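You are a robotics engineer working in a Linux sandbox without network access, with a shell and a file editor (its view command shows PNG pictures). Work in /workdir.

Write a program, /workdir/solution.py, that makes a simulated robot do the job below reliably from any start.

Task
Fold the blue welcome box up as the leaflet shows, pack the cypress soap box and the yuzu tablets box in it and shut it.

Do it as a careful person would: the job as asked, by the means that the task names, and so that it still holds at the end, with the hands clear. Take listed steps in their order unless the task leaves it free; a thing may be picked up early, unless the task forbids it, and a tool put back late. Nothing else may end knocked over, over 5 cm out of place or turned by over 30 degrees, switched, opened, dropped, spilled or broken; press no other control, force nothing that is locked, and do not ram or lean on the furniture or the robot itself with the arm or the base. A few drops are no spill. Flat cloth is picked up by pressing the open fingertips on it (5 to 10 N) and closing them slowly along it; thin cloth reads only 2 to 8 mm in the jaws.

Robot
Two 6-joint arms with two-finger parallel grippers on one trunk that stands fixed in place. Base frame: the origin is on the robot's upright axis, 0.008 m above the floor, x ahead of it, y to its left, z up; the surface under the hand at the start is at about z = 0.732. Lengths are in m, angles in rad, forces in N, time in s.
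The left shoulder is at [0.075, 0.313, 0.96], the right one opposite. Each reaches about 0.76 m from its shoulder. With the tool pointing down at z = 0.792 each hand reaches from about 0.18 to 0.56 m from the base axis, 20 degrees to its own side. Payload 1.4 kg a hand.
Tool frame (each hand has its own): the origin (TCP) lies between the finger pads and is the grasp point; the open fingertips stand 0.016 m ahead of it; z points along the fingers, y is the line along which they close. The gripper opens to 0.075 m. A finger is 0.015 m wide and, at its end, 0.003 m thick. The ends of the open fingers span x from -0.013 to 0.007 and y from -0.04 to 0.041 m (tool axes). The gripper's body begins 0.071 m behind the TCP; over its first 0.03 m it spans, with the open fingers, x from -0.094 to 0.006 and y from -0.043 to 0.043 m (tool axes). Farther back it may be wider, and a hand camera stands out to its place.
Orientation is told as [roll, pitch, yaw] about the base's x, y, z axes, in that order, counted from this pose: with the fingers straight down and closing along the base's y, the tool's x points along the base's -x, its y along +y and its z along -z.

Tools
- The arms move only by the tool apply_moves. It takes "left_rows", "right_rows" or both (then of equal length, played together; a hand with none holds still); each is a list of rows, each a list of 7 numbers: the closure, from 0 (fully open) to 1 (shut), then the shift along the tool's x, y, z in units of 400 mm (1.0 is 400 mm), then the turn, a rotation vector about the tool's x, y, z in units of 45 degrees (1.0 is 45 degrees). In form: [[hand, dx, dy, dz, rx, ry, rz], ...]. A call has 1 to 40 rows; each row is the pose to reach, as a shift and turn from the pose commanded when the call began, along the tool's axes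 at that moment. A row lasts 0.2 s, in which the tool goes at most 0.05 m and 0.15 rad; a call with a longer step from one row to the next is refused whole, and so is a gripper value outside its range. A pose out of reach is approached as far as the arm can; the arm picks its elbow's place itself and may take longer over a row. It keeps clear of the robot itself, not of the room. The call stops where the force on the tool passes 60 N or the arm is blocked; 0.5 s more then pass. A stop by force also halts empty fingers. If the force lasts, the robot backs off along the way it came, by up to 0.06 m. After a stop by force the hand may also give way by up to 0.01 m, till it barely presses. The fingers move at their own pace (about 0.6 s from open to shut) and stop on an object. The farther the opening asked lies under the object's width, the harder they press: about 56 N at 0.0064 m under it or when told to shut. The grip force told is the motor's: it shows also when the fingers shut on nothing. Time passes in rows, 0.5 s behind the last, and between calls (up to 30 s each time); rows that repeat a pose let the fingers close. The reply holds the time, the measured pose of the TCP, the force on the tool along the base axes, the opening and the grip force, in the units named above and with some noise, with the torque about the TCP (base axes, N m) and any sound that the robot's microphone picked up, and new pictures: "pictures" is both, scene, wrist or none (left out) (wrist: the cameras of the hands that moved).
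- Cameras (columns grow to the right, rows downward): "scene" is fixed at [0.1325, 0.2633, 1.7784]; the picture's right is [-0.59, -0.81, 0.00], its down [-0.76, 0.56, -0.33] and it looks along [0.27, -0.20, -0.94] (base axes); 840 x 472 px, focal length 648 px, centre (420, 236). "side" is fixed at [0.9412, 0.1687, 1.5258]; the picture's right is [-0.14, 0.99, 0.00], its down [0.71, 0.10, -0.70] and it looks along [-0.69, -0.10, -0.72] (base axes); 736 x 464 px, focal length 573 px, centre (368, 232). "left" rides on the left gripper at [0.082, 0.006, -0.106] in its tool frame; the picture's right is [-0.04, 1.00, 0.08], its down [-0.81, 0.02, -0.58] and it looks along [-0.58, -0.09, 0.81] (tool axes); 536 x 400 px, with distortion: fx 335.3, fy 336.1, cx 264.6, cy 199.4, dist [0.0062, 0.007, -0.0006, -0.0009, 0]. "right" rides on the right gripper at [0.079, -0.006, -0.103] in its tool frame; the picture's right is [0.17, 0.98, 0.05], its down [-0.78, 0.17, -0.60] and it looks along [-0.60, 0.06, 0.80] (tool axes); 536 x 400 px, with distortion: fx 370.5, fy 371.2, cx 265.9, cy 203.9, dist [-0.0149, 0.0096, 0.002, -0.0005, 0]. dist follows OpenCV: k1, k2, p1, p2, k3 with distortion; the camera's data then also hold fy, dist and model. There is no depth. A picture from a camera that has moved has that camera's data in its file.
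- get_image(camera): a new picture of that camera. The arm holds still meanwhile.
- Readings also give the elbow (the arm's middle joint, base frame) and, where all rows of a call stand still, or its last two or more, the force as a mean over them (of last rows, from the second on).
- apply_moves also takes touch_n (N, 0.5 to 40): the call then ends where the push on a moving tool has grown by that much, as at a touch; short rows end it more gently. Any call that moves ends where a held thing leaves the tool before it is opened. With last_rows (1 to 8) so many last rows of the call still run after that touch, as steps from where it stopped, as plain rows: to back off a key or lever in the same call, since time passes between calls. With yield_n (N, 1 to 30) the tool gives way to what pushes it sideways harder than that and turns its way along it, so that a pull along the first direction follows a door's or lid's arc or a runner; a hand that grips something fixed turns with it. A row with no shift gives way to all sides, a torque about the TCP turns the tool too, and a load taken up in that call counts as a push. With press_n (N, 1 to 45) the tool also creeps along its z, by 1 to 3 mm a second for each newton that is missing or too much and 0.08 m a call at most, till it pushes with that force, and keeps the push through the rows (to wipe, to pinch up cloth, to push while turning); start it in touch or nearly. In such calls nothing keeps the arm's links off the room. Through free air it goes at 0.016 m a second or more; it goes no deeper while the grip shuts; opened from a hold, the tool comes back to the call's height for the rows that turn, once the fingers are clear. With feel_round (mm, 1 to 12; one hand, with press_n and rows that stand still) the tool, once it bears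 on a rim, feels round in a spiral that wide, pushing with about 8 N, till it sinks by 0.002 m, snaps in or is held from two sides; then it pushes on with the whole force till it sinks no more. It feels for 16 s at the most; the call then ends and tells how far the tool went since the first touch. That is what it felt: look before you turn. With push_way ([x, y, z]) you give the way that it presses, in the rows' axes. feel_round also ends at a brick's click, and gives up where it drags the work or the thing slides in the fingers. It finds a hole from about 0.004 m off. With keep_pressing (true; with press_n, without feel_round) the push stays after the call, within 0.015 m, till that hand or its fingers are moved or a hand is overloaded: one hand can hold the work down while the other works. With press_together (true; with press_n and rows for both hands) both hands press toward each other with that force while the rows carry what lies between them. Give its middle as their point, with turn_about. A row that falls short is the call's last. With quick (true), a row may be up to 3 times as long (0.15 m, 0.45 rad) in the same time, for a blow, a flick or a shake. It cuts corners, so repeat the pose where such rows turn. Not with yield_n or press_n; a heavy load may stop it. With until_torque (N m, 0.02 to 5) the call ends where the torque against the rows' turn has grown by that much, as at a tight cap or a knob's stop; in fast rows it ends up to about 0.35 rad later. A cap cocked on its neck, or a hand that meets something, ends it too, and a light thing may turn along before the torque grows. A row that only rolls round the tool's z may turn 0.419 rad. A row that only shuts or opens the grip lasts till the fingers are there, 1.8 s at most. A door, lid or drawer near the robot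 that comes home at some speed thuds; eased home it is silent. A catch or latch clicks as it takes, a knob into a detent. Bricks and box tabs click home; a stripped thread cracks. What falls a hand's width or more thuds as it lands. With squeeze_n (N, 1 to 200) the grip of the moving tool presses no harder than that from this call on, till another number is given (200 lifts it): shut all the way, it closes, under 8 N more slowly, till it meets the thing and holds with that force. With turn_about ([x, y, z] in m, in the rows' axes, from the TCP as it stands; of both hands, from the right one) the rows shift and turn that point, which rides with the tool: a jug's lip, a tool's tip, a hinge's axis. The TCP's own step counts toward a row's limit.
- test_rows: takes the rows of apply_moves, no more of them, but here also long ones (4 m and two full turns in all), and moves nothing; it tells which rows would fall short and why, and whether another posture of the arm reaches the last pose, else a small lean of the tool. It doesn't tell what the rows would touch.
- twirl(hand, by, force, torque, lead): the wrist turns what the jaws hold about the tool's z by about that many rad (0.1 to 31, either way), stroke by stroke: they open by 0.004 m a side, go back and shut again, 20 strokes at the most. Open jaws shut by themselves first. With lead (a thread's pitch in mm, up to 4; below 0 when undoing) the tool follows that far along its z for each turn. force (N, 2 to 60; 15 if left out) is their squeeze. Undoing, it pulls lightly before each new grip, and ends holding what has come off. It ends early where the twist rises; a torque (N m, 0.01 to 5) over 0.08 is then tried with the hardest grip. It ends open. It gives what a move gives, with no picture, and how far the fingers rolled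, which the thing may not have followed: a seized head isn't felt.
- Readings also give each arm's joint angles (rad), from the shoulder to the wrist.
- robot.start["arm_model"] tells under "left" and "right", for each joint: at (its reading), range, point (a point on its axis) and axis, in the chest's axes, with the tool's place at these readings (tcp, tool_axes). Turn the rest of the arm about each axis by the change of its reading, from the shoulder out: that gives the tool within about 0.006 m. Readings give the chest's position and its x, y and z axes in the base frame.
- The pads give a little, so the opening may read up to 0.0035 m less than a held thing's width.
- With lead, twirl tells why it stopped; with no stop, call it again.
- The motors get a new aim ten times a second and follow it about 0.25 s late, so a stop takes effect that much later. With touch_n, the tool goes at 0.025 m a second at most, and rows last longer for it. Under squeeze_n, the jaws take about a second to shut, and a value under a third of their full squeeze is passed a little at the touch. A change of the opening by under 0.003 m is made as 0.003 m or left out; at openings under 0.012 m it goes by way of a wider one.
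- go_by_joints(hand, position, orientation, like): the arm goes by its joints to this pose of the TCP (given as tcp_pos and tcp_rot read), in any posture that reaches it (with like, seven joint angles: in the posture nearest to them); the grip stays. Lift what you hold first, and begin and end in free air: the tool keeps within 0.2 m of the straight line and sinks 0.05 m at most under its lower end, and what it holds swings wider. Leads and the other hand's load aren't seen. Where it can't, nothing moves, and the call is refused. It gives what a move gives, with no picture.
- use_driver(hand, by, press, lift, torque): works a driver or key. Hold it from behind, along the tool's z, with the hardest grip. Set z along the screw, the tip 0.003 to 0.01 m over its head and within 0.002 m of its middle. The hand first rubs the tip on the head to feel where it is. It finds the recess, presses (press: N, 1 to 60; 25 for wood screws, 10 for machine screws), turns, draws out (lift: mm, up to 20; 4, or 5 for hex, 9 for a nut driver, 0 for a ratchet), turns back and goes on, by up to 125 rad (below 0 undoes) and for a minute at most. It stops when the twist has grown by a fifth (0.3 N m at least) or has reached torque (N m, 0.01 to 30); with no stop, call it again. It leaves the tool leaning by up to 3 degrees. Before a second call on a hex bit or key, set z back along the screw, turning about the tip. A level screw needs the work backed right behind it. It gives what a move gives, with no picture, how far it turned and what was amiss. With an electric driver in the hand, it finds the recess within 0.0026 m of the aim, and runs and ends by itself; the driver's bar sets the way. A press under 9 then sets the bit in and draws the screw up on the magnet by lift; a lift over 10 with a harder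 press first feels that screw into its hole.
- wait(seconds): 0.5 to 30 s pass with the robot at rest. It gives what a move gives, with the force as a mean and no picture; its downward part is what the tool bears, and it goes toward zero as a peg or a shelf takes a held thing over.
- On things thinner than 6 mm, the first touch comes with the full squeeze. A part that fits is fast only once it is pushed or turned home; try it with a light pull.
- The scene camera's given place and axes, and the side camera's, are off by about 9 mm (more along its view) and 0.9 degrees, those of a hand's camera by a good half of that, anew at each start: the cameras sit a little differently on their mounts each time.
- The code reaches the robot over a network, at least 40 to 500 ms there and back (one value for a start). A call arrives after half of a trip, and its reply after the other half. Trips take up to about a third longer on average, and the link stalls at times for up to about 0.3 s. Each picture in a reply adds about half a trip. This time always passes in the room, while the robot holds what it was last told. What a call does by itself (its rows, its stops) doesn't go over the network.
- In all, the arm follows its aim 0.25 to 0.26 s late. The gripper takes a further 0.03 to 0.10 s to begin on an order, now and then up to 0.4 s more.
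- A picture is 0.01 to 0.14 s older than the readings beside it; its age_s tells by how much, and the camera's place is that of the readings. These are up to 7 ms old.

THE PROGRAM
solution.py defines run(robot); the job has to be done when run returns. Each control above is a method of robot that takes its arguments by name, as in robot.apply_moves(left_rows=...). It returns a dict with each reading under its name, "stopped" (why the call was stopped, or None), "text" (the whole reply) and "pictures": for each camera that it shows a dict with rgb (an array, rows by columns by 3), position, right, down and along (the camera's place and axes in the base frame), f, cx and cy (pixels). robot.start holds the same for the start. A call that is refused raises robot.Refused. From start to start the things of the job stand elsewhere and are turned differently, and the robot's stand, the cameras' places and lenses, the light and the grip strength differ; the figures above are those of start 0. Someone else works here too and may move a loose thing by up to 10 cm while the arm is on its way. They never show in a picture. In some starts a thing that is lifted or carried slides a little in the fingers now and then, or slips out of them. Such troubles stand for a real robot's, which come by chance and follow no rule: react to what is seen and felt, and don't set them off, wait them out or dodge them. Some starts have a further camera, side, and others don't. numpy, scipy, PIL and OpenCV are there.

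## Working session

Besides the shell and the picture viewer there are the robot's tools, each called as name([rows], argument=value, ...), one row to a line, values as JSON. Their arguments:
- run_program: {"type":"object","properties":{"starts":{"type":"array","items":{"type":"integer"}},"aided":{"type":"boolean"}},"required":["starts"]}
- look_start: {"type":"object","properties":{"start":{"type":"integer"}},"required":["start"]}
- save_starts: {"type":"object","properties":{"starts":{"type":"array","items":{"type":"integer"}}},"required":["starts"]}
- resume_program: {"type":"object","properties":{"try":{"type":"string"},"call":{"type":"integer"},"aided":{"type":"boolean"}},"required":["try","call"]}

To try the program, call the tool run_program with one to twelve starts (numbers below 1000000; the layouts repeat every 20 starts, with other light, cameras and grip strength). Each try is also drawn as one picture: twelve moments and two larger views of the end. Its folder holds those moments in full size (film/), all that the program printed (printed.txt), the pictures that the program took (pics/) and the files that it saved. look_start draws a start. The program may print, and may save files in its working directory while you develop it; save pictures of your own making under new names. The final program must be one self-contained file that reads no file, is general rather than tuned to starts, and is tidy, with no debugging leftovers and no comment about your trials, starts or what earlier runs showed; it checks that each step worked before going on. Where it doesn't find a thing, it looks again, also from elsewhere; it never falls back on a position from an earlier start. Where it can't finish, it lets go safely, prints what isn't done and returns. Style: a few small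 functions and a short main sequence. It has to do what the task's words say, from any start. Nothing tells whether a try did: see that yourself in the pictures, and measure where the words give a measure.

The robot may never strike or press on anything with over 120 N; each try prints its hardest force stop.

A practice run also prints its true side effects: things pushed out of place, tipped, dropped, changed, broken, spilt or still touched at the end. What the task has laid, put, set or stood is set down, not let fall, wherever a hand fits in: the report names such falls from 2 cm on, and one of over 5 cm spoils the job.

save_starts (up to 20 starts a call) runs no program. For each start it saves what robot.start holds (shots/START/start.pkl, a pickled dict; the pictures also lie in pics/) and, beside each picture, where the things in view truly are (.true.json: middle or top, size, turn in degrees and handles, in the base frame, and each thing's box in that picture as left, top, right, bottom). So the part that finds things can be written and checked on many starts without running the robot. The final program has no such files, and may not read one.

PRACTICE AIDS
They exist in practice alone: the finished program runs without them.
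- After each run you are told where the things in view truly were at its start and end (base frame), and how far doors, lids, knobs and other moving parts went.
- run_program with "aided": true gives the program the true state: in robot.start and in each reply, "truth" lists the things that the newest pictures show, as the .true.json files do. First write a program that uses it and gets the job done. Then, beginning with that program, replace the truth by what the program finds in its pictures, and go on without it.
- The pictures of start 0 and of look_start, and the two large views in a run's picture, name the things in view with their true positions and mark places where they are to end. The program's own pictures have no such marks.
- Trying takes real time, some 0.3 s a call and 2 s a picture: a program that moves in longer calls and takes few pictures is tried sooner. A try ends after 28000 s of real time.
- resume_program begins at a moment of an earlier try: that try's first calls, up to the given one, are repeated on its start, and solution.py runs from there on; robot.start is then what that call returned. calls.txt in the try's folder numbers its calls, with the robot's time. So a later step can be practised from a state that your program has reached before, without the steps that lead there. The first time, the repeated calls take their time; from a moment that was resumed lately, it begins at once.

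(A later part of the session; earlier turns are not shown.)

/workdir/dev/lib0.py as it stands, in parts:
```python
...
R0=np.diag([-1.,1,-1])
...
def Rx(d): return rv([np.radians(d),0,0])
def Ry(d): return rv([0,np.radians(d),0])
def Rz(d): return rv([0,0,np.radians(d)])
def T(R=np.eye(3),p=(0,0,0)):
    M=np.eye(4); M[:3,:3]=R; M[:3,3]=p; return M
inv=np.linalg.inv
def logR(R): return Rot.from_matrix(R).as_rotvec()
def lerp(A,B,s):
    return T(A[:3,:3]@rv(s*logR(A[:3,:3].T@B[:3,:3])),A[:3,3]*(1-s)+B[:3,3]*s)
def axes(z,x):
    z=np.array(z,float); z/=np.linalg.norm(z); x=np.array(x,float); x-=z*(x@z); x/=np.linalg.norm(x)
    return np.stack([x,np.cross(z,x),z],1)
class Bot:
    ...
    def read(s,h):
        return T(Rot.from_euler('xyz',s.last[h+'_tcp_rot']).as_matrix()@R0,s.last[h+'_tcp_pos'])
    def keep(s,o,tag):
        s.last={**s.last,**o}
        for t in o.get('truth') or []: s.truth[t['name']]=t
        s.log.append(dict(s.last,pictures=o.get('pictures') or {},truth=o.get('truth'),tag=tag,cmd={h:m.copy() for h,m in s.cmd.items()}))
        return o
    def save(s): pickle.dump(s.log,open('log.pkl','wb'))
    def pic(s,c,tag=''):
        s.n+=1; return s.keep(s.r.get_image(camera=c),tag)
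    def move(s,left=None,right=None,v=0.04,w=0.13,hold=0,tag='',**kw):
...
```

```bash
cd /workdir; ls runs/003_start9 runs/003_start9/*/; cat runs/003_start9/calls.txt | head; cat > dev/mont.py <<'E'
import sys,pickle,numpy as np,cv2
# usage: mont.py run [cams] [from] [to] [cols] [scale]
run=sys.argv[1]; cams=sys.argv[2].split(',') if len(sys.argv)>2 else ['left','right','scene','side']
a=int(sys.argv[3]) if len(sys.argv)>3 else 0; b=int(sys.argv[4]) if len(sys.argv)>4 else 999
cols=int(sys.argv[5]) if len(sys.argv)>5 else 4; w=int(sys.argv[6]) if len(sys.argv)>6 else 480
import glob
run=glob.glob(f'/workdir/runs/{run}_*')[0]
L=pickle.load(open(run+'/log.pkl','rb')); I=[]
for i,e in enumerate(L):
    for c,p in e['pictures'].items():
        if c in cams and i>0:
            im=p['rgb'][:,:,::-1].copy(); h=w*3//4
            s=min(w/im.shape[1],h/im.shape[0]); im=cv2.resize(im,None,fx=s,fy=s,interpolation=cv2.INTER_AREA if s<1 else cv2.INTER_CUBIC)
            im=(255*(im/255.)**0.7).astype(np.uint8)
            o=np.zeros((h,w,3),np.uint8); o[:im.shape[0],:im.shape[1]]=im[:h,:w]
            cv2.putText(o,f'{len(I)}:{i} {c} {e["tag"]}',(3,16),0,.5,(0,255,255),1); I.append(o)
print(len(I)); I=I[a:b]
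while len(I)%cols: I.append(I[0]*0)
cv2.imwrite('/workdir/v/m.png',np.vstack([np.hstack(I[i:i+cols]) for i in range(0,len(I),cols)]))
E
python3 dev/mont.py 003 left,right 2 18 4 480
```

```text
runs/003_start9:
calls.txt
film
film.png
log.pkl
pics
printed.txt
solution.py

runs/003_start9/film/:
00_0s.png
01_2s.png
02_2s.png
03_6s.png
04_13s.png
05_18s.png
06_18s.png
07_24s.png
08_29s.png
09_34s.png
10_34s.png
11_35s.png

runs/003_start9/pics/:
000_left.json
000_left.png
000_right.json
000_right.png
000_scene.json
000_scene.png
000_side.json
000_side.png
001_left.json
001_left.png
001_right.json
001_right.png
001_scene.json
001_scene.png
002_left.json
002_left.png
002_scene.json
002_scene.png
004_left.json
004_left.png
006_left.json
006_left.png
009_left.json
009_left.png
011_left.json
011_left.png
013_left.json
013_left.png
016_left.json
016_left.png
018_left.json
018_left.png
020_left.json
020_left.png
023_left.json
023_left.png
025_left.json
025_left.png
028_left.json
028_left.png
030_left.json
030_left.png
033_left.json
033_left.png
034_right.json
034_right.png
035_side.json
035_side.png
1 2.4 s apply_moves
2 6.2 s apply_moves
3 9.2 s apply_moves
4 9.3 s get_image
5 11.0 s apply_moves
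6 11.1 s get_image
7 12.8 s apply_moves
8 12.9 s get_image
9 14.6 s apply_moves
10 14.7 s get_image
17
```

View /workdir/v/m.png

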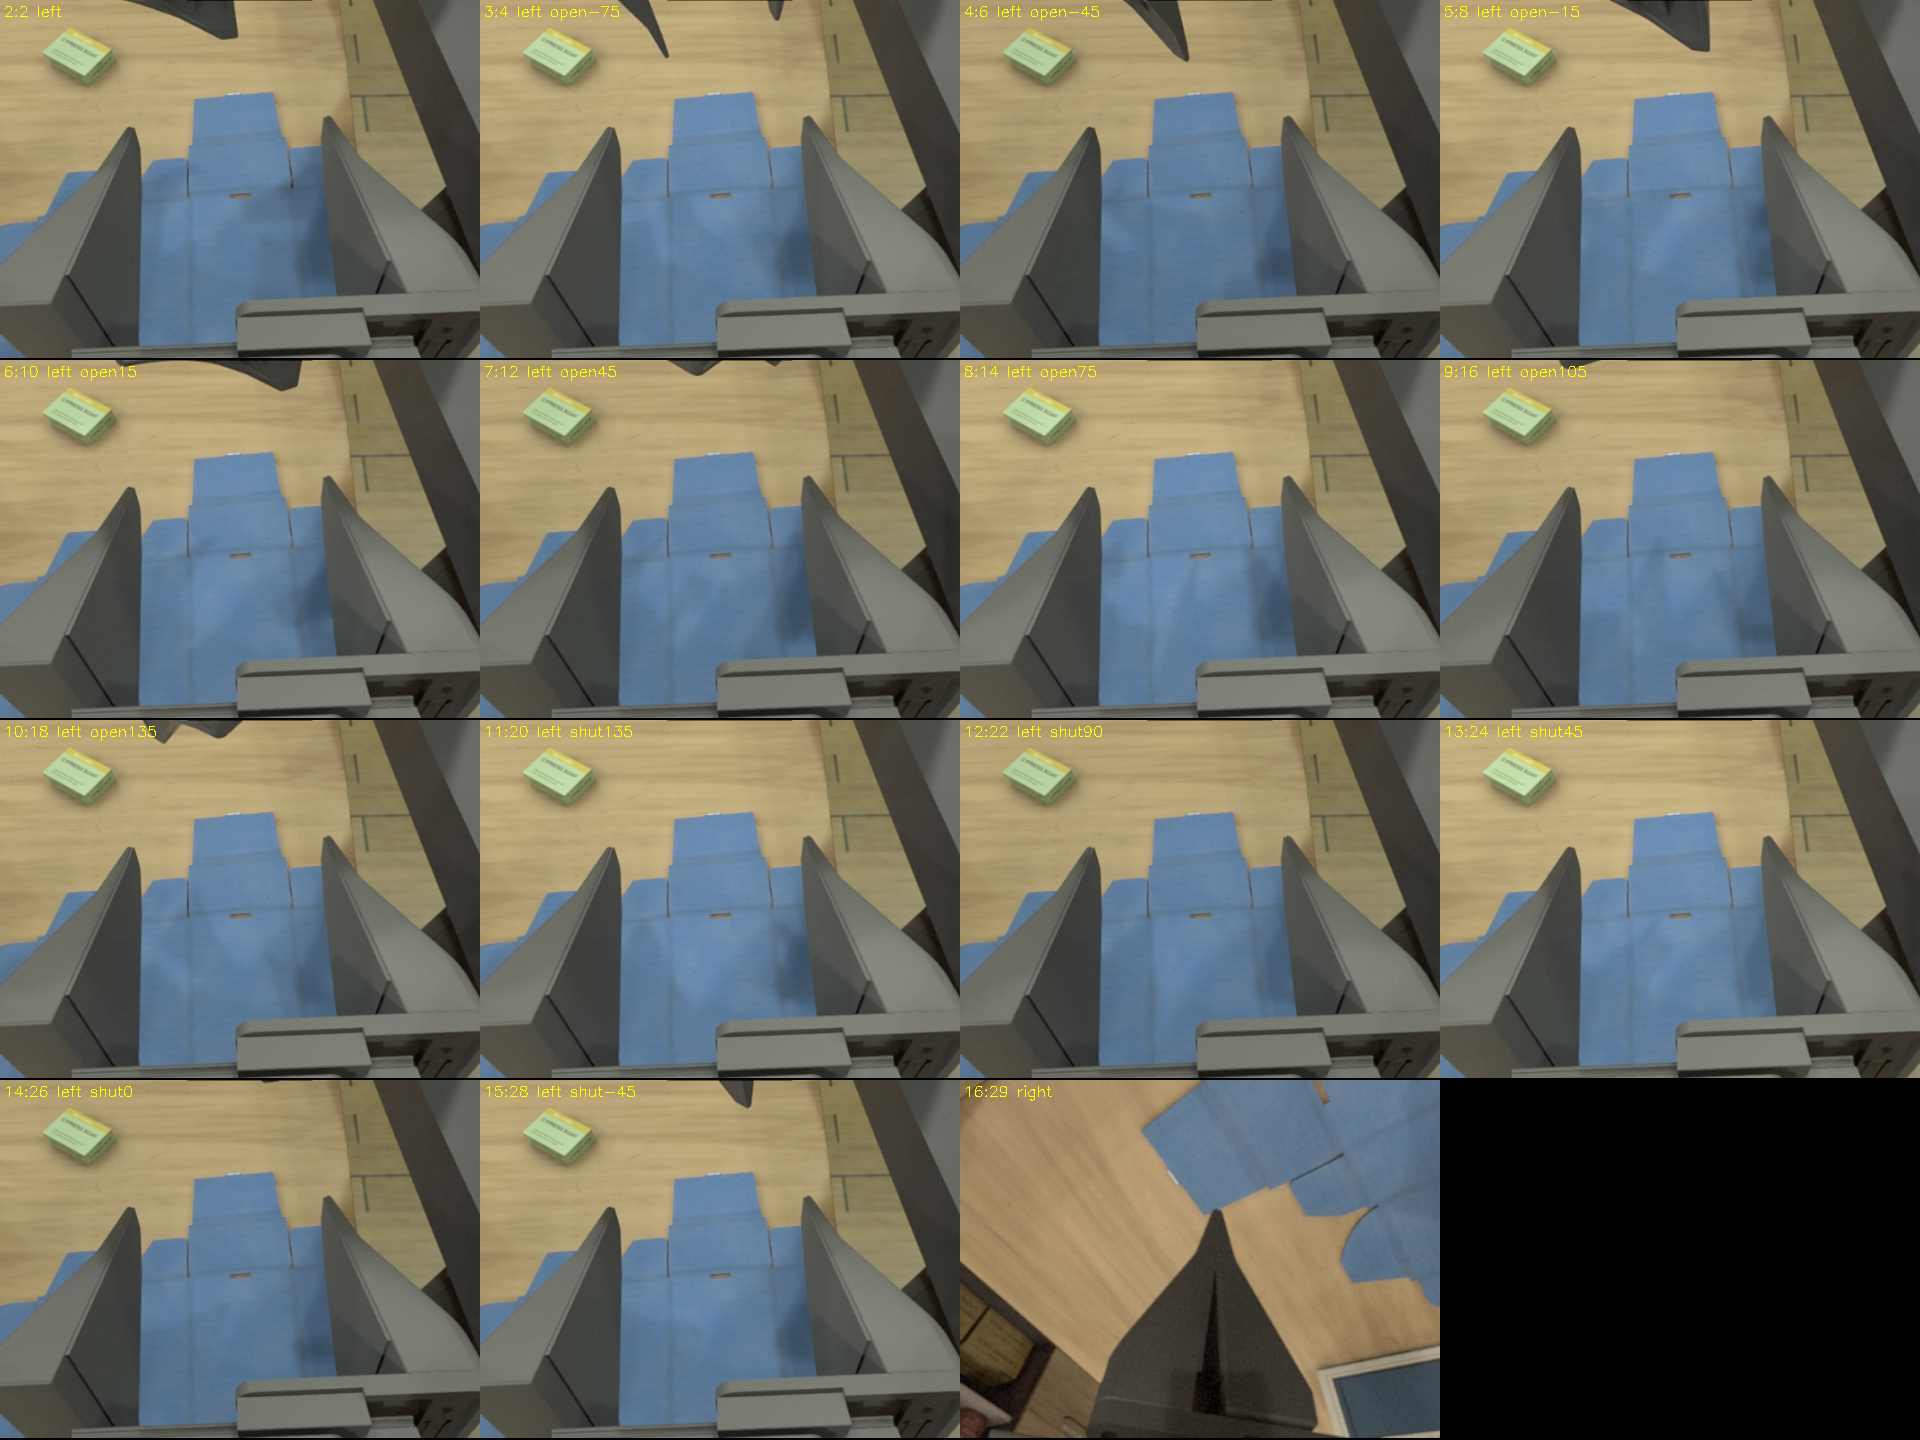

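```bash
cd /workdir; cat > dev/kin.py <<'E'
JJ=[0,1,3,4,5,6]
def rod(a,t):
    K=np.array([[0,-a[2],a[1]],[a[2],0,-a[0]],[-a[1],a[0],0]])
    return np.eye(3)+np.sin(t)*K+(1-np.cos(t))*K@K
class Kin:
    def __init__(s,start,h):
        m=start['arm_model'][h]; c=np.array([0,0,.96])
        s.q0=np.array(m['at'])[JJ]; s.lim=np.array(m['range'])[JJ]
        s.p=np.array(m['point'])[JJ]+c; s.a=np.array(m['axis'])[JJ]; s.a/=np.linalg.norm(s.a,axis=1)[:,None]
        s.M=T(Rot.from_matrix(np.array(m['tool_axes']).T).as_matrix(),np.array(m['tcp'])+c)
    def fk(s,q,full=False):
        R=np.eye(3); t=np.zeros(3); P=[];A=[]
        for i in range(6):
            P.append(R@s.p[i]+t); A.append(R@s.a[i])
            r=rod(s.a[i],q[i]-s.q0[i]); t=t+R@(s.p[i]-r@s.p[i]); R=R@r
        M=T(R,t)@s.M
        if not full: return M
        P=np.array(P);A=np.array(A)
        return M,np.vstack([np.cross(A,M[:3,3]-P).T,A.T]),P,A
    def ik(s,G,q=None,it=40):
        q=(s.q0 if q is None else q).copy(); W=np.array([1,1,1,.2,.2,.2])
        for _ in range(it):
            M,J,P,A=s.fk(q,True); e=np.r_[G[:3,3]-M[:3,3],logR(G[:3,:3]@M[:3,:3].T)]*W
            if np.linalg.norm(e)<1e-5: break
            J=J*W[:,None]; d=np.linalg.solve(J.T@J+1e-5*np.eye(6),J.T@e)
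            q=np.clip(q+d*min(1,.4/np.abs(d).max()),s.lim[:,0],s.lim[:,1])
        return q,np.linalg.norm(e)
E
cat > dev/t.py <<'E'
exec(open('/workdir/dev/lib0.py').read()); exec(open('/workdir/dev/kin.py').read())
np.set_printoptions(precision=3,suppress=True,linewidth=170)
L=pickle.load(open('/workdir/runs/003_start9/log.pkl','rb'))
for h in('left','right'):
    K=Kin(L[0],h)
    for e in L[:4] if h=='left' else L[1::2]:
        q=np.array(e[h+'_joint angles'])[JJ]; M=K.fk(q)
        Rr=Rot.from_euler('xyz',e[h+'_tcp_rot']).as_matrix()@R0
        qc,er=K.ik(e['cmd'][h],q)
        print(h,(M[:3,3]-e[h+'_tcp_pos'])*1000,logR(M[:3,:3].T@Rr),'cmd-q',qc-q,(e['cmd'][h][:3,3]-e[h+'_tcp_pos'])*1000,e[h+'_gripper_width'],e[h+'_grasp_force'])
K=Kin(L[0],'left')
print(K.ik(T(axes([0,-.81,-.58],[0,.58,-.81]),[.33,.08,1.06])))
print(L[1]['truth'][0])
E
python3 dev/t.py
```

```text
left [-0.494 -0.124 -0.343] [-0.001 -0.001 -0.   ] cmd-q [ 0.001  0.    -0.002 -0.     0.     0.001] [0. 0. 0.] 0.0749 0.1
left [0.27  0.123 0.371] [-0.     0.001 -0.   ] cmd-q [ 0.004  0.011 -0.007  0.007  0.004  0.006] [ 0.6 -0.7 -0.7] 0.0749 0.1
left [-0.023  0.247  0.113] [-0.001 -0.     0.001] cmd-q [ 0.06   0.008  0.172 -0.511  0.025  0.005] [ -1.5 -15.9  -2. ] 0.0749 0.1
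left [-0.167  0.151  0.01 ] [ 0. -0.  0.] cmd-q [ 0.06   0.008  0.172 -0.511  0.025  0.006] [ -1.6 -16.   -2.1] 0.0749 0.1
right [ 0.558 -0.309  0.223] [ 0.001  0.    -0.001] cmd-q [ 0.003 -0.003  0.002  0.001  0.005  0.004] [ 0.  -0.4  0.6] 0.0749 0.0
right [ 0.252 -0.464 -0.36 ] [ 0.     0.    -0.002] cmd-q [ 0.005 -0.004  0.002 -0.003  0.002  0.003] [-0.365  0.878  0.5  ] 0.0749 0.0
right [-0.092 -0.293 -0.248] [-0.002 -0.001  0.001] cmd-q [ 0.005  0.005 -0.005  0.     0.002 -0.002] [ 0.087  1.313 -0.5  ] 0.0749 0.0
right [-0.089  0.078  0.192] [-0.    -0.001 -0.   ] cmd-q [ 0.004  0.007 -0.008  0.005  0.002 -0.006] [ 0.022  1.065 -0.1  ] 0.0749 0.1
right [-0.081 -0.144  0.076] [ 0.001  0.    -0.001] cmd-q [ 0.002 -0.     0.003 -0.004  0.002 -0.006] [-0.078 -0.065 -0.8  ] 0.0749 0.0
right [ 0.154 -0.102  0.342] [-0.002 -0.    -0.001] cmd-q [ 0.005  0.001 -0.005  0.001 -0.    -0.004] [0.187 1.487 1.1  ] 0.0749 0.0
right [-0.424 -0.305  0.003] [ 0.001 -0.001  0.001] cmd-q [ 0.005 -0.001  0.     0.002 -0.     0.002] [-1.765  0.622  0.2  ] 0.0749 0.2
right [0.383 0.064 0.111] [-0.001  0.    -0.002] cmd-q [ 0.004 -0.003  0.001  0.003 -0.    -0.005] [-0.735  0.622  0.8  ] 0.0749 0.2
right [0.247 0.208 0.458] [-0.002  0.     0.001] cmd-q [ 0.004 -0.009  0.008 -0.004 -0.    -0.003] [-1.087  0.887  1.4  ] 0.0749 0.0
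right [ 0.087 -0.102  0.2  ] [ 0.     0.    -0.001] cmd-q [ 0.002 -0.004  0.001 -0.002 -0.    -0.001] [0.113 0.787 1.3  ] 0.0 41.9
right [0.422 0.023 0.394] [-0.001  0.    -0.002] cmd-q [-0.002  0.004 -0.004  0.004 -0.     0.003] [ 0.6 -0.4  0.3] 0.0 42.3
right [ 0.03  -0.451  0.054] [-0. -0. -0.] cmd-q [-0.     0.001 -0.005  0.003 -0.     0.005] [ 0.287 -0.113  0.9  ] 0.0 41.8
right [-0.073 -0.113  0.04 ] [ 0.    -0.    -0.001] cmd-q [-0.    -0.006  0.006 -0.005  0.002  0.003] [-0.1 -0.5  0.5] 0.0 41.9
right [-0.476 -0.172 -0.453] [-0.001 -0.001 -0.   ] cmd-q [-0.    -0.    -0.005  0.     0.002  0.001] [0.787 0.213 0.6  ] 0.0 42.2
right [-0.476 -0.172 -0.453] [-0.001 -0.001 -0.   ] cmd-q [-0.    -0.    -0.005  0.     0.002  0.001] [0.787 0.213 0.6  ] 0.0 42.2
(array([ 0.388, -0.048,  1.723,  0.981,  0.719, -0.958]), np.float64(2.412098537742309e-08))
{'name': 'blue welcome box', 'centre': [0.345, 0.054, 0.749], 'size': [0.186, 0.103, 0.003], 'yaw': -93.0, 'tilt': 0, 'foot_top_z': [0.748, 0.751]}
```

```bash
cd /workdir; cat > dev/e1.py <<'E'
def run(robot):
    b=Bot(robot); t=time.time()
    try:
        o=b.move(left=T(R0,[.33,.25,1.0]),right=T(R0,[.33,-.16,.84]))
        o=b.move(left=T(axes([0,-.81,-.58],[0,.58,-.81]),[.33,.04,.91])); print(o['text'],time.time()-t)
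        for g,ys in((0.,(-85,-45,0,45,90,135)),(1.,(135,90,45,0,-45,-85)),(.5,(-85,0))):
            for yaw in ys:
                R=Rz(yaw)@R0
                o=b.move(right=(T(R,np.array([.33,-.13,.80])+R@[.02,0,0]),g),hold=2)
                b.pic('left',f'g{g} {yaw}')
        for yaw in (0,90):
            R=Rz(yaw)@R0
            o=b.move(left=T(axes([0,-.81,-.58],[0,.58,-.81]),[.33,.22,1.05]),right=(T(R,np.array([.33,-.16,.80])+R@[.02,0,0]),1.),hold=2)
            b.pic('left',f'far {yaw}')
    finally: b.save()
E
cat dev/lib0.py dev/e1.py > solution.py
```

```text
(no output)
```

run_program(starts=[9], aided=true)

```text
start 9: the program ran to its end; ended at 48 s after 34 calls; force stops 0; side effects: none; picture: runs/004_start9/film.png
truly, at the start (base frame, m): blue welcome box middle [0.345, 0.054, 0.749], turned -93.0 degrees; cypress soap box middle [0.515, -0.247, 0.757], turned 140.0 degrees; blue welcome box inside top [0.349, 0.054, 0.751], turned -93.0 degrees; yuzu tablets box middle [0.573, 0.34, 0.756], turned 129.0 degrees; blue welcome box left inner wall middle [0.356, 0.24, 0.749], turned to -0.0 degrees (shut 90.0, open 0.0); blue welcome box right inner wall middle [0.334, -0.132, 0.749], turned to -0.0 degrees (shut 90.0, open 0.0); blue welcome box left wall top middle [0.354, 0.208, 0.749], turned to -0.0 degrees (shut 90.0, open 0.0); blue welcome box right wall top middle [0.336, -0.101, 0.749], turned to -0.0 degrees (shut 90.0, open 0.0); blue welcome box left front ear middle [0.273, 0.171, 0.749], turned to -0.0 degrees (shut 90.0, open 0.0); blue welcome box left outer wall middle [0.352, 0.176, 0.749], turned to -0.0 degrees (shut 90.0, open 0.0); blue welcome box right outer wall middle [0.338, -0.068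, 0.749], turned to -0.0 degrees (shut 90.0, open 0.0); blue welcome box right front ear middle [0.26, -0.054, 0.749], turned to -0.0 degrees (shut 90.0, open 0.0); blue welcome box right back ear middle [0.418, -0.063, 0.749], turned to 0.0 degrees (shut 90.0, open 0.0); blue welcome box left back ear middle [0.431, 0.161, 0.749], turned to 0.0 degrees (shut 90.0, open 0.0)
truly, at the end (base frame, m): blue welcome box middle [0.345, 0.054, 0.749], turned -93.0 degrees; cypress soap box middle [0.515, -0.247, 0.757], turned 140.0 degrees; blue welcome box inside top [0.349, 0.054, 0.751], turned -93.0 degrees; yuzu tablets box middle [0.573, 0.34, 0.756], turned 129.0 degrees; blue welcome box right inner wall middle [0.334, -0.132, 0.749], turned to -0.0 degrees (shut 90.0, open 0.0); blue welcome box right wall top middle [0.336, -0.101, 0.749], turned to -0.0 degrees (shut 90.0, open 0.0); blue welcome box right outer wall middle [0.338, -0.068, 0.749], turned to -0.0 degrees (shut 90.0, open 0.0); blue welcome box right front ear middle [0.26, -0.054, 0.749], turned to -0.0 degrees (shut 90.0, open 0.0); blue welcome box right back ear middle [0.418, -0.063, 0.749], turned to 0.0 degrees (shut 90.0, open 0.0); blue welcome box right lid wing middle [0.499, -0.058, 0.749], turned to 0.0 degrees (shut 90.0, open 0.0); blue welcome box front wall middle [0.265, 0.059, 0.749], turned to 0.0 degrees (shut 90.0, open 0.0); blue welcome box back wall middle [0.426, 0.049, 0.749], turned to -0.0 degrees (shut 90.0, open 0.0); blue welcome box left wall top middle [0.354, 0.208, 0.749], turned to -0.0 degrees (shut 90.0, open 0.0); blue welcome box left inner wall middle [0.356, 0.24, 0.749], turned to -0.0 degrees (shut 90.0, open 0.0); blue welcome box left outer wall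 middle [0.352, 0.176, 0.749], turned to -0.0 degrees (shut 90.0, open 0.0); blue welcome box left front ear middle [0.273, 0.171, 0.749], turned to -0.0 degrees (shut 90.0, open 0.0)
truly, parts that move: blue welcome box left inner wall turns from 90 (shut) to 0 (open) degrees: -0 at the start, -0 to -0 on the way, -0 at the end; blue welcome box right inner wall turns from 90 (shut) to 0 (open) degrees: -0 at the start, -0 to -0 on the way, -0 at the end; blue welcome box left wall top turns from 90 (shut) to 0 (open) degrees: -0 at the start, -0 to -0 on the way, -0 at the end; blue welcome box right wall top turns from 90 (shut) to 0 (open) degrees: -0 at the start, -0 to -0 on the way, -0 at the end; blue welcome box left front ear turns from 90 (shut) to 0 (open) degrees: -0 at the start, -0 to -0 on the way, -0 at the end; blue welcome box left outer wall turns from 90 (shut) to 0 (open) degrees: -0 at the start, -0 to -0 on the way, -0 at the end; blue welcome box right outer wall turns from 90 (shut) to 0 (open) degrees: -0 at the start, -0 to -0 on the way, -0 at the end; blue welcome box right front ear turns from 90 (shut) to 0 (open) degrees: -0 at the start, -0 to -0 on the way, -0 at the end
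time: 5.7
left_tcp_pos: [0.3311, 0.0401, 0.9134]
left_tcp_rot: [0.01, -0.948, -1.571]
left_wrist_force: [1.4, 1.3, 3.2]
left_torque: [0.0, 0.07, -0.04]
left_gripper_width: 0.0749
left_grasp_force: 0.1
left_joint angles: [0.51, 0.086, 0.0, 2.204, 0.246, 0.789, -0.801]
left_elbow: [0.097, 0.2791, 1.2232]
right_tcp_pos: [0.3299, -0.1608, 0.8427]
right_tcp_rot: [0.003, 0.002, 0.0]
right_wrist_force: [-2.1, 0.1, 0.3]
right_torque: [0.04, 0.01, 0.0]
right_gripper_width: 0.0749
right_grasp_force: 0.0
right_joint angles: [0.415, 0.396, 0.0, 1.913, 0.833, 1.567, 0.415]
right_elbow: [0.1711, -0.2508, 1.2041]
left joints allow a turn about the tool's z of: [1.222, -2.967]
chest position: [-0.0001, 0.0002, 0.9601]
chest axes: [[1.0, 0.0, 0.0], [0.0, 1.0, 0.0], [0.0, 0.0, 1.0]] 3.023817539215088
```

```bash
cd /workdir; python3 dev/mont.py 004 left,right 0 18 4 480
```

```text
16
```

View /workdir/v/m.png

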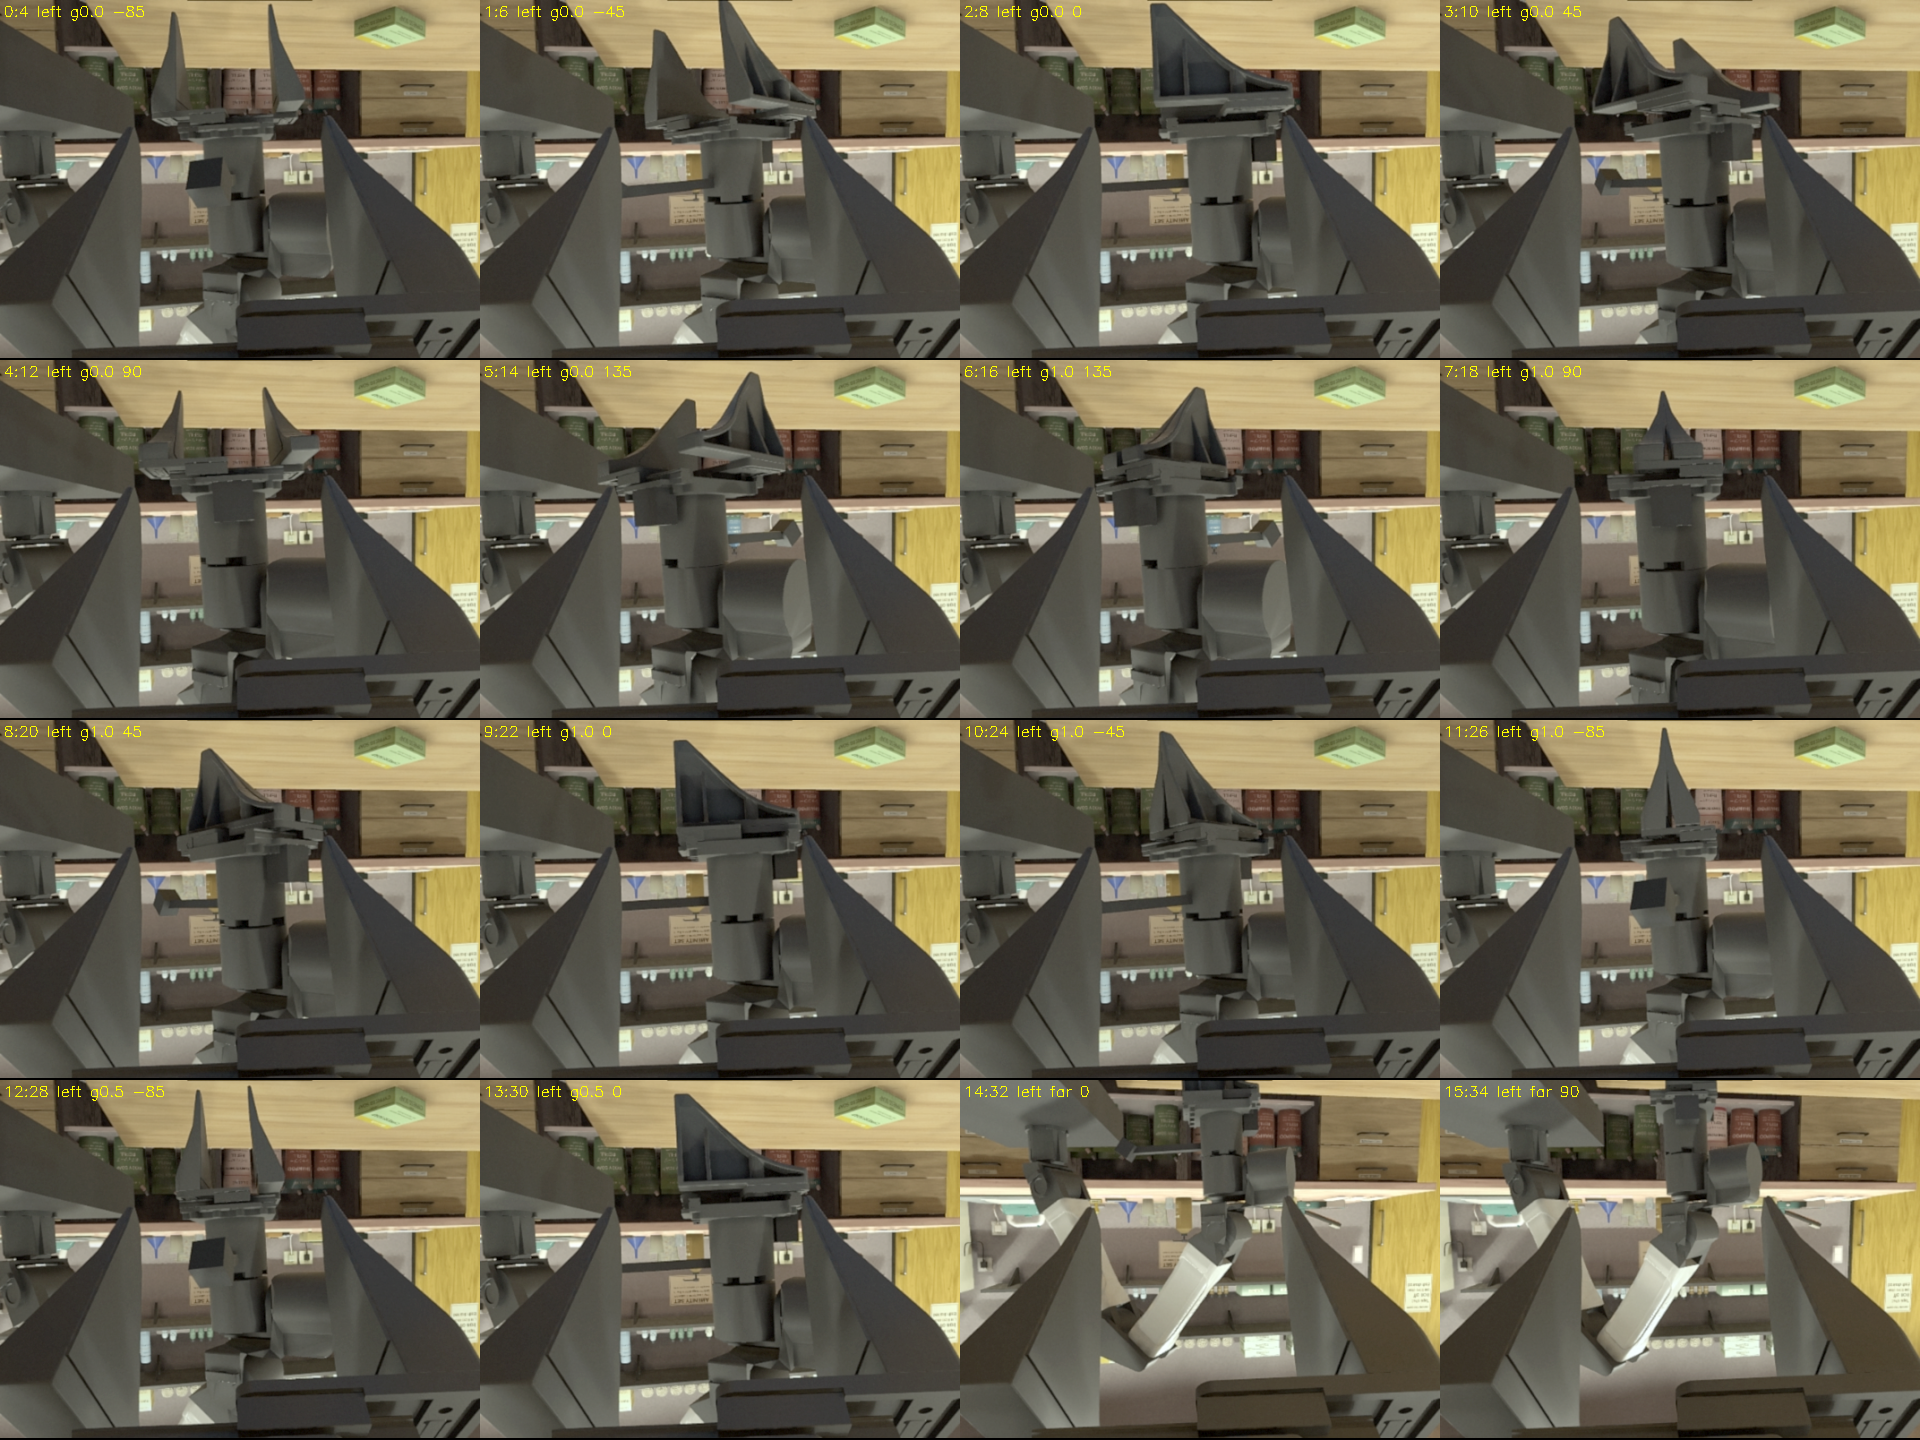

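```bash
cd /workdir; cat >> dev/lib0.py <<'E'
def camT(p):
    R=np.stack([p['right'],p['down'],p['along']],1); return T(Rot.from_matrix(R).as_matrix(),p['position'])
def proj(p,C,X):
    Y=(np.asarray(X)-C[:3,3])@C[:3,:3]; z=np.maximum(Y[...,2],1e-3); x=Y[...,0]/z; y=Y[...,1]/z
    if 'dist' in p:
        k1,k2,p1,p2,k3=p['dist']; r=np.minimum(x*x+y*y,3); f=1+k1*r+k2*r*r
        x,y=x*f+2*p1*x*y+p2*(r+2*x*x),y*f+p1*(r+2*y*y)+2*p2*x*y
    return np.stack([p['f']*x+p['cx'],p.get('fy',p['f'])*y+p['cy']],-1)
def rd(e,h): return T(Rot.from_euler('xyz',e[h+'_tcp_rot']).as_matrix()@R0,e[h+'_tcp_pos'])
def app(M,X): return np.asarray(X)@M[:3,:3].T+M[:3,3]
E
cat > dev/t.py <<'E'
exec(open('/workdir/dev/lib0.py').read())
L=pickle.load(open('/workdir/runs/004_start9/log.pkl','rb'))
O=[]
for i,pl,rng in((22,'y',(-130,110)),(26,'x',(-50,50)),(4,'x',(-80,80))):
    e=L[i]; p=e['pictures']['left']; M=rd(e,'right'); s=4
    a,z=np.meshgrid(np.arange(rng[0],rng[1],1/s),np.arange(-200,30,1/s))
    X=np.stack([a,0*a,z],-1) if pl=='y' else np.stack([0*a+5,a,z],-1)
    uv=proj(p,camT(p),app(M,X/1000)).astype(np.float32)
    im=cv2.remap((255*(p['rgb'][:,:,::-1]/255.)**.55).astype(np.uint8),uv[...,0],uv[...,1],cv2.INTER_CUBIC)
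    for k in range(rng[0],rng[1],10):
        for j in range(-200,30,10): cv2.circle(im,((k-rng[0])*s,(j+200)*s),2 if k%50==0 and j%50==0 else 1,(0,0,255) if k==0 or j==0 else (0,255,255),-1)
    O.append(im)
cv2.imwrite('/workdir/v/m.png',np.hstack(O))
E
python3 dev/t.py
```

```text
(no output)
```

View /workdir/v/m.png

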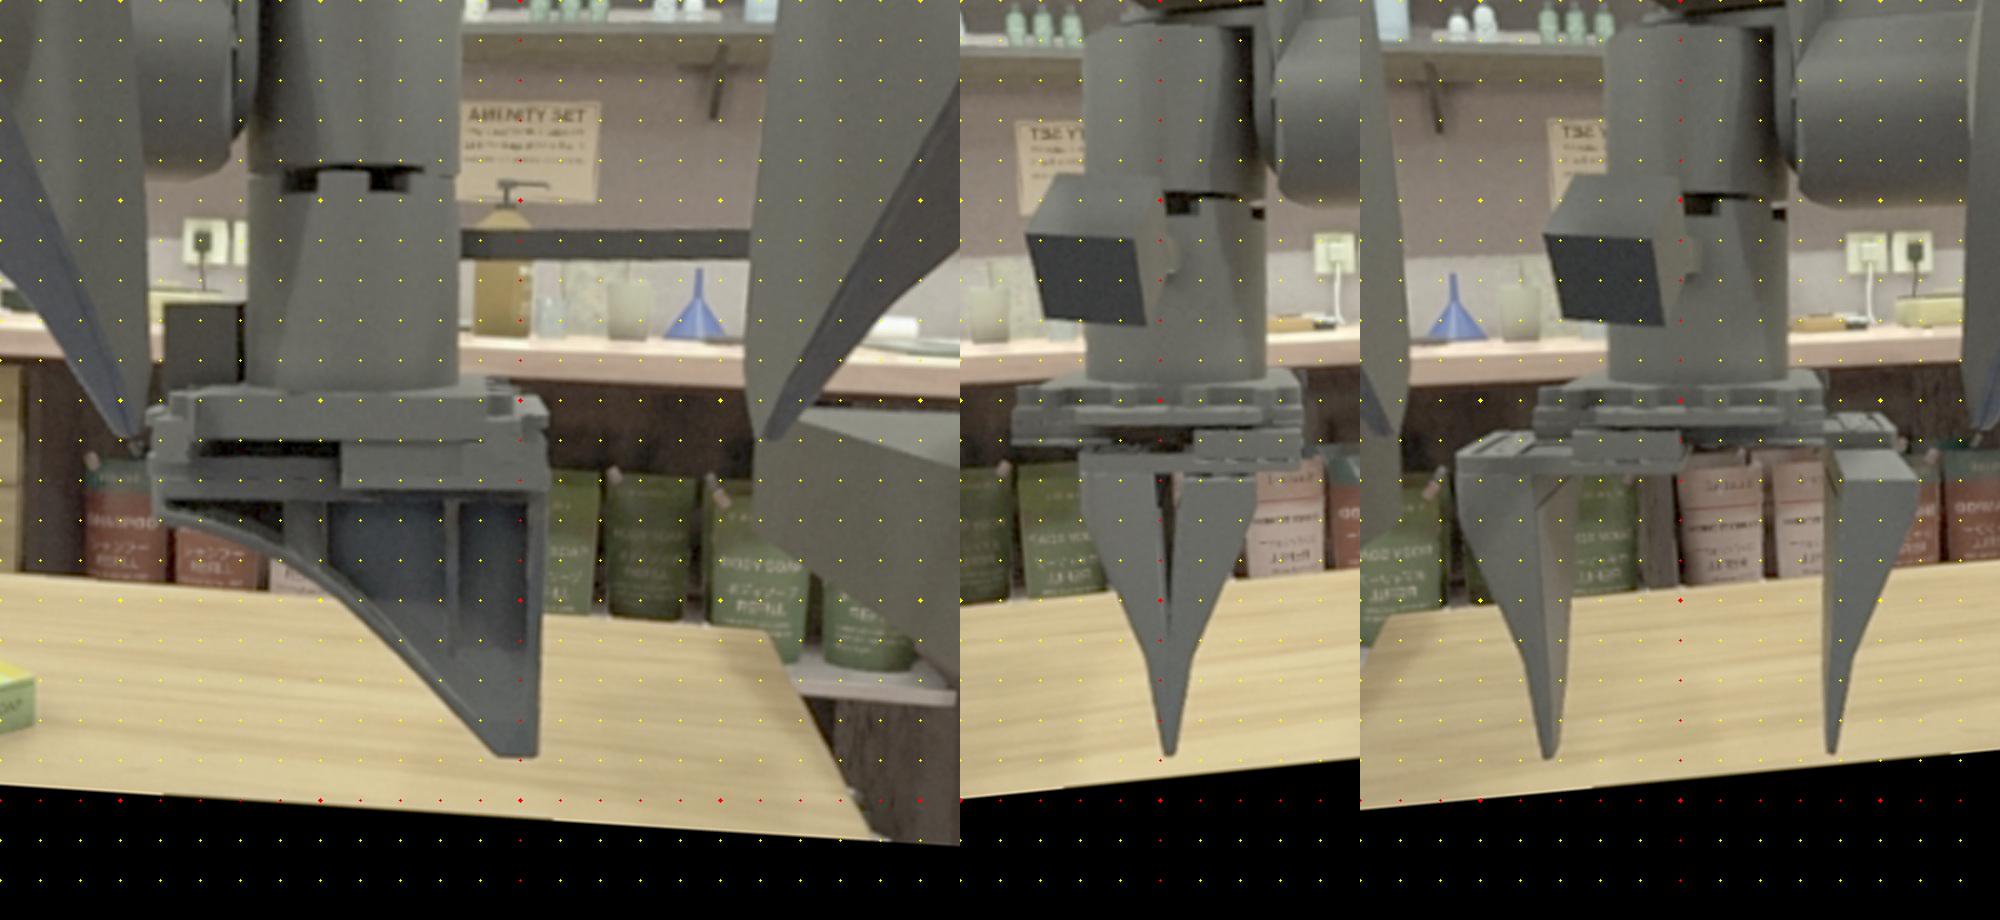

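```bash
cd /workdir; cat > dev/e2.py <<'E'
def boxT(b):
    t=b.truth['blue welcome box']; return T(Rz(t['yaw']+90),t['centre'])
def run(robot):
    b=Bot(robot); t=time.time(); B=boxT(b); rng=np.random.default_rng(1)
    park={'left':T(R0,[.28,.45,1.0]),'right':T(R0,[.28,-.45,1.0])}
    try:
        b.move(left=(park['left'],0.),right=(park['right'],0.),pictures='scene')
        for h,s in(('left',1),('right',-1)):
            K=Kin(robot.start,h); C=inv(b.read(h))@camT(b.pic(h)['pictures'][h]); n=0
            while n<22:
                R=B[:3,:3]@Rz(rng.uniform(-160,160))@Ry(rng.uniform(-25,50))@Rx(rng.uniform(-35,35))@R0
                tgt=app(B,[rng.uniform(-.02,.12),rng.uniform(-.1,.1),0]); d=rng.uniform(.22,.42)
                Rc=R@C[:3,:3]; pc=tgt-d*(Rc@[0,-.15,1]); G=T(R,pc-R@C[:3,3])
                q0=np.array(b.last[h+'_joint angles'])[JJ]; q,er=K.ik(G,q0)
                if er>1e-4 or (np.minimum(q-K.lim[:,0],K.lim[:,1]-q)<.1).any(): continue
                ok=True; qq=q0
                for u in np.linspace(0,1,12)[1:]:
                    M=lerp(b.cmd[h],G,u); qq,er=K.ik(M,qq)
                    pts=app(M,[[0,0,.016],[.1,0,-.12],[-.09,0,-.06],[-.13,0,-.15],[-.04,0,-.22],[0,.06,-.04],[0,-.06,-.04]])
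                    if er>1e-4 or pts[:,2].min()<B[2,3]+.04 or pts[:,0].min()<.17 or pts[:,0].max()>B[0,3]+.18: ok=False; break
                if not ok: continue
                b.move(**{h:G},hold=1,pictures='wrist',tag='cal'); n+=1
            b.move(**{h:park[h]})
    finally: b.save()
E
cat dev/lib0.py dev/kin.py dev/e2.py > solution.py
```

```text
(no output)
```

run_program(starts=[9,18], aided=true)

```text
start 9: the program ran to its end; ended at 142 s after 49 calls; force stops 0; side effects: none; picture: runs/005_start9/film.png
truly, at the start (base frame, m): blue welcome box middle [0.345, 0.054, 0.749], turned -93.0 degrees; cypress soap box middle [0.515, -0.247, 0.757], turned 140.0 degrees; blue welcome box inside top [0.349, 0.054, 0.751], turned -93.0 degrees; yuzu tablets box middle [0.573, 0.34, 0.756], turned 129.0 degrees; blue welcome box left inner wall middle [0.356, 0.24, 0.749], turned to -0.0 degrees (shut 90.0, open 0.0); blue welcome box right inner wall middle [0.334, -0.132, 0.749], turned to -0.0 degrees (shut 90.0, open 0.0); blue welcome box left wall top middle [0.354, 0.208, 0.749], turned to -0.0 degrees (shut 90.0, open 0.0); blue welcome box right wall top middle [0.336, -0.101, 0.749], turned to -0.0 degrees (shut 90.0, open 0.0); blue welcome box left front ear middle [0.273, 0.171, 0.749], turned to -0.0 degrees (shut 90.0, open 0.0); blue welcome box left outer wall middle [0.352, 0.176, 0.749], turned to -0.0 degrees (shut 90.0, open 0.0); blue welcome box right outer wall middle [0.338, -0.068, 0.749], turned to -0.0 degrees (shut 90.0, open 0.0); blue welcome box right front ear middle [0.26, -0.054, 0.749], turned to -0.0 degrees (shut 90.0, open 0.0); blue welcome box right back ear middle [0.418, -0.063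, 0.749], turned to 0.0 degrees (shut 90.0, open 0.0); blue welcome box left back ear middle [0.431, 0.161, 0.749], turned to 0.0 degrees (shut 90.0, open 0.0)
truly, at the end (base frame, m): blue welcome box middle [0.345, 0.054, 0.749], turned -93.0 degrees; cypress soap box middle [0.515, -0.247, 0.757], turned 140.0 degrees; blue welcome box inside top [0.349, 0.054, 0.751], turned -93.0 degrees; yuzu tablets box middle [0.573, 0.34, 0.756], turned 129.0 degrees; blue welcome box left inner wall middle [0.356, 0.24, 0.749], turned to -0.0 degrees (shut 90.0, open 0.0); blue welcome box left wall top middle [0.354, 0.208, 0.749], turned to -0.0 degrees (shut 90.0, open 0.0); blue welcome box left front ear middle [0.273, 0.171, 0.749], turned to -0.0 degrees (shut 90.0, open 0.0); blue welcome box left outer wall middle [0.352, 0.176, 0.749], turned to -0.0 degrees (shut 90.0, open 0.0); blue welcome box right inner wall middle [0.334, -0.132, 0.749], turned to -0.0 degrees (shut 90.0, open 0.0); blue welcome box left back ear middle [0.431, 0.161, 0.749], turned to 0.0 degrees (shut 90.0, open 0.0); blue welcome box right wall top middle [0.336, -0.101, 0.749], turned to -0.0 degrees (shut 90.0, open 0.0)
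truly, parts that move: blue welcome box left inner wall turns from 90 (shut) to 0 (open) degrees: -0 at the start, -0 to -0 on the way, -0 at the end; blue welcome box right inner wall turns from 90 (shut) to 0 (open) degrees: -0 at the start, -0 to -0 on the way, -0 at the end; blue welcome box left wall top turns from 90 (shut) to 0 (open) degrees: -0 at the start, -0 to -0 on the way, -0 at the end; blue welcome box right wall top turns from 90 (shut) to 0 (open) degrees: -0 at the start, -0 to -0 on the way, -0 at the end; blue welcome box left front ear turns from 90 (shut) to 0 (open) degrees: -0 at the start, -0 to -0 on the way, -0 at the end; blue welcome box left outer wall turns from 90 (shut) to 0 (open) degrees: -0 at the start, -0 to -0 on the way, -0 at the end; blue welcome box right outer wall turns from 90 (shut) to 0 (open) degrees: -0 at the start, -0 to -0 on the way, -0 at the end; blue welcome box right front ear turns from 90 (shut) to 0 (open) degrees: -0 at the start, -0 to -0 on the way, -0 at the end

start 18: the program ran to its end; ended at 139 s after 49 calls; force stops 0; side effects: none; picture: runs/005_start18/film.png
truly, at the start (base frame, m): blue welcome box middle [0.359, -0.02, 0.742], turned -105.0 degrees; cypress soap box middle [0.588, -0.226, 0.75], turned 120.0 degrees; blue welcome box inside top [0.363, -0.021, 0.744], turned -105.0 degrees; yuzu tablets box middle [0.354, 0.377, 0.749], turned 50.0 degrees; blue welcome box left front ear middle [0.312, 0.109, 0.742], turned to -0.0 degrees (shut 90.0, open 0.0); blue welcome box left outer wall middle [0.391, 0.099, 0.742], turned to -0.0 degrees (shut 90.0, open 0.0); blue welcome box left wall top middle [0.4, 0.13, 0.742], turned to -0.0 degrees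 (shut 90.0, open 0.0); blue welcome box left inner wall middle [0.408, 0.16, 0.742], turned to -0.0 degrees (shut 90.0, open 0.0); blue welcome box front wall middle [0.282, 0.001, 0.742], turned to 0.0 degrees (shut 90.0, open 0.0); blue welcome box left back ear middle [0.465, 0.068, 0.742], turned to 0.0 degrees (shut 90.0, open 0.0); blue welcome box back wall middle [0.437, -0.04, 0.742], turned to -0.0 degrees (shut 90.0, open 0.0); blue welcome box right front ear middle [0.254, -0.108, 0.742], turned to -0.0 degrees (shut 90.0, open 0.0); blue welcome box left lid wing middle [0.54, 0.039, 0.742], turned to 0.0 degrees (shut 90.0, open 0.0); blue welcome box right outer wall middle [0.328, -0.138, 0.742], turned to -0.0 degrees (shut 90.0, open 0.0); blue welcome box lid middle [0.513, -0.061, 0.742], turned to -0.0 degrees (shut 90.0, open 0.0); blue welcome box right back ear middle [0.407, -0.149, 0.742], turned to 0.0 degrees (shut 90.0, open 0.0)
truly, at the end (base frame, m): blue welcome box middle [0.359, -0.02, 0.742], turned -105.0 degrees; cypress soap box middle [0.588, -0.226, 0.75], turned 120.0 degrees; blue welcome box inside top [0.363, -0.021, 0.744], turned -105.0 degrees; yuzu tablets box middle [0.354, 0.377, 0.749], turned 50.0 degrees; blue pyjama top middle [0.414, 0.667, 0.775], its own corners (two of the hem, then the upper outer ends) [[0.469, 0.582, 0.744], [0.449, 0.672, 0.742], [0.466, 0.752, 0.745], [0.33, 0.61, 0.742]], the middle of its top edge [0.35, 0.748, 0.751], 23% lying open; blue welcome box right inner wall middle [0.311, -0.2, 0.742], turned to -0.0 degrees (shut 90.0, open 0.0); blue welcome box right wall top middle [0.319, -0.169, 0.742], turned to -0.0 degrees (shut 90.0, open 0.0); blue welcome box left inner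 wall middle [0.408, 0.16, 0.742], turned to -0.0 degrees (shut 90.0, open 0.0); blue welcome box right outer wall middle [0.328, -0.138, 0.742], turned to -0.0 degrees (shut 90.0, open 0.0); blue welcome box left wall top middle [0.4, 0.13, 0.742], turned to -0.0 degrees (shut 90.0, open 0.0); blue welcome box left front ear middle [0.312, 0.109, 0.742], turned to -0.0 degrees (shut 90.0, open 0.0); blue welcome box right back ear middle [0.407, -0.149, 0.742], turned to 0.0 degrees (shut 90.0, open 0.0); blue welcome box right front ear middle [0.254, -0.108, 0.742], turned to -0.0 degrees (shut 90.0, open 0.0); blue welcome box left outer wall middle [0.391, 0.099, 0.742], turned to -0.0 degrees (shut 90.0, open 0.0); blue welcome box right lid wing middle [0.487, -0.161, 0.742], turned to 0.0 degrees (shut 90.0, open 0.0)
truly, parts that move: blue welcome box left front ear turns from 90 (shut) to 0 (open) degrees: -0 at the start, -0 to -0 on the way, -0 at the end; blue welcome box left outer wall turns from 90 (shut) to 0 (open) degrees: -0 at the start, -0 to -0 on the way, -0 at the end; blue welcome box left wall top turns from 90 (shut) to 0 (open) degrees: -0 at the start, -0 to -0 on the way, -0 at the end; blue welcome box left inner wall turns from 90 (shut) to 0 (open) degrees: -0 at the start, -0 to -0 on the way, -0 at the end; blue welcome box front wall turns from 90 (shut) to 0 (open) degrees: 0 at the start, 0 to 0 on the way, 0 at the end; blue welcome box left back ear turns from 90 (shut) to 0 (open) degrees: 0 at the start, 0 to 0 on the way, 0 at the end; blue welcome box back wall turns from 90 (shut) to 0 (open) degrees: -0 at the start, -0 to -0 on the way, -0 at the end; blue welcome box right front ear turns from 90 (shut) to 0 (open) degrees: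 -0 at the start, -0 to -0 on the way, -0 at the end
```

```bash
cd /workdir; python3 dev/mont.py 005 left,right 0 36 6 320
```

```text
46
```

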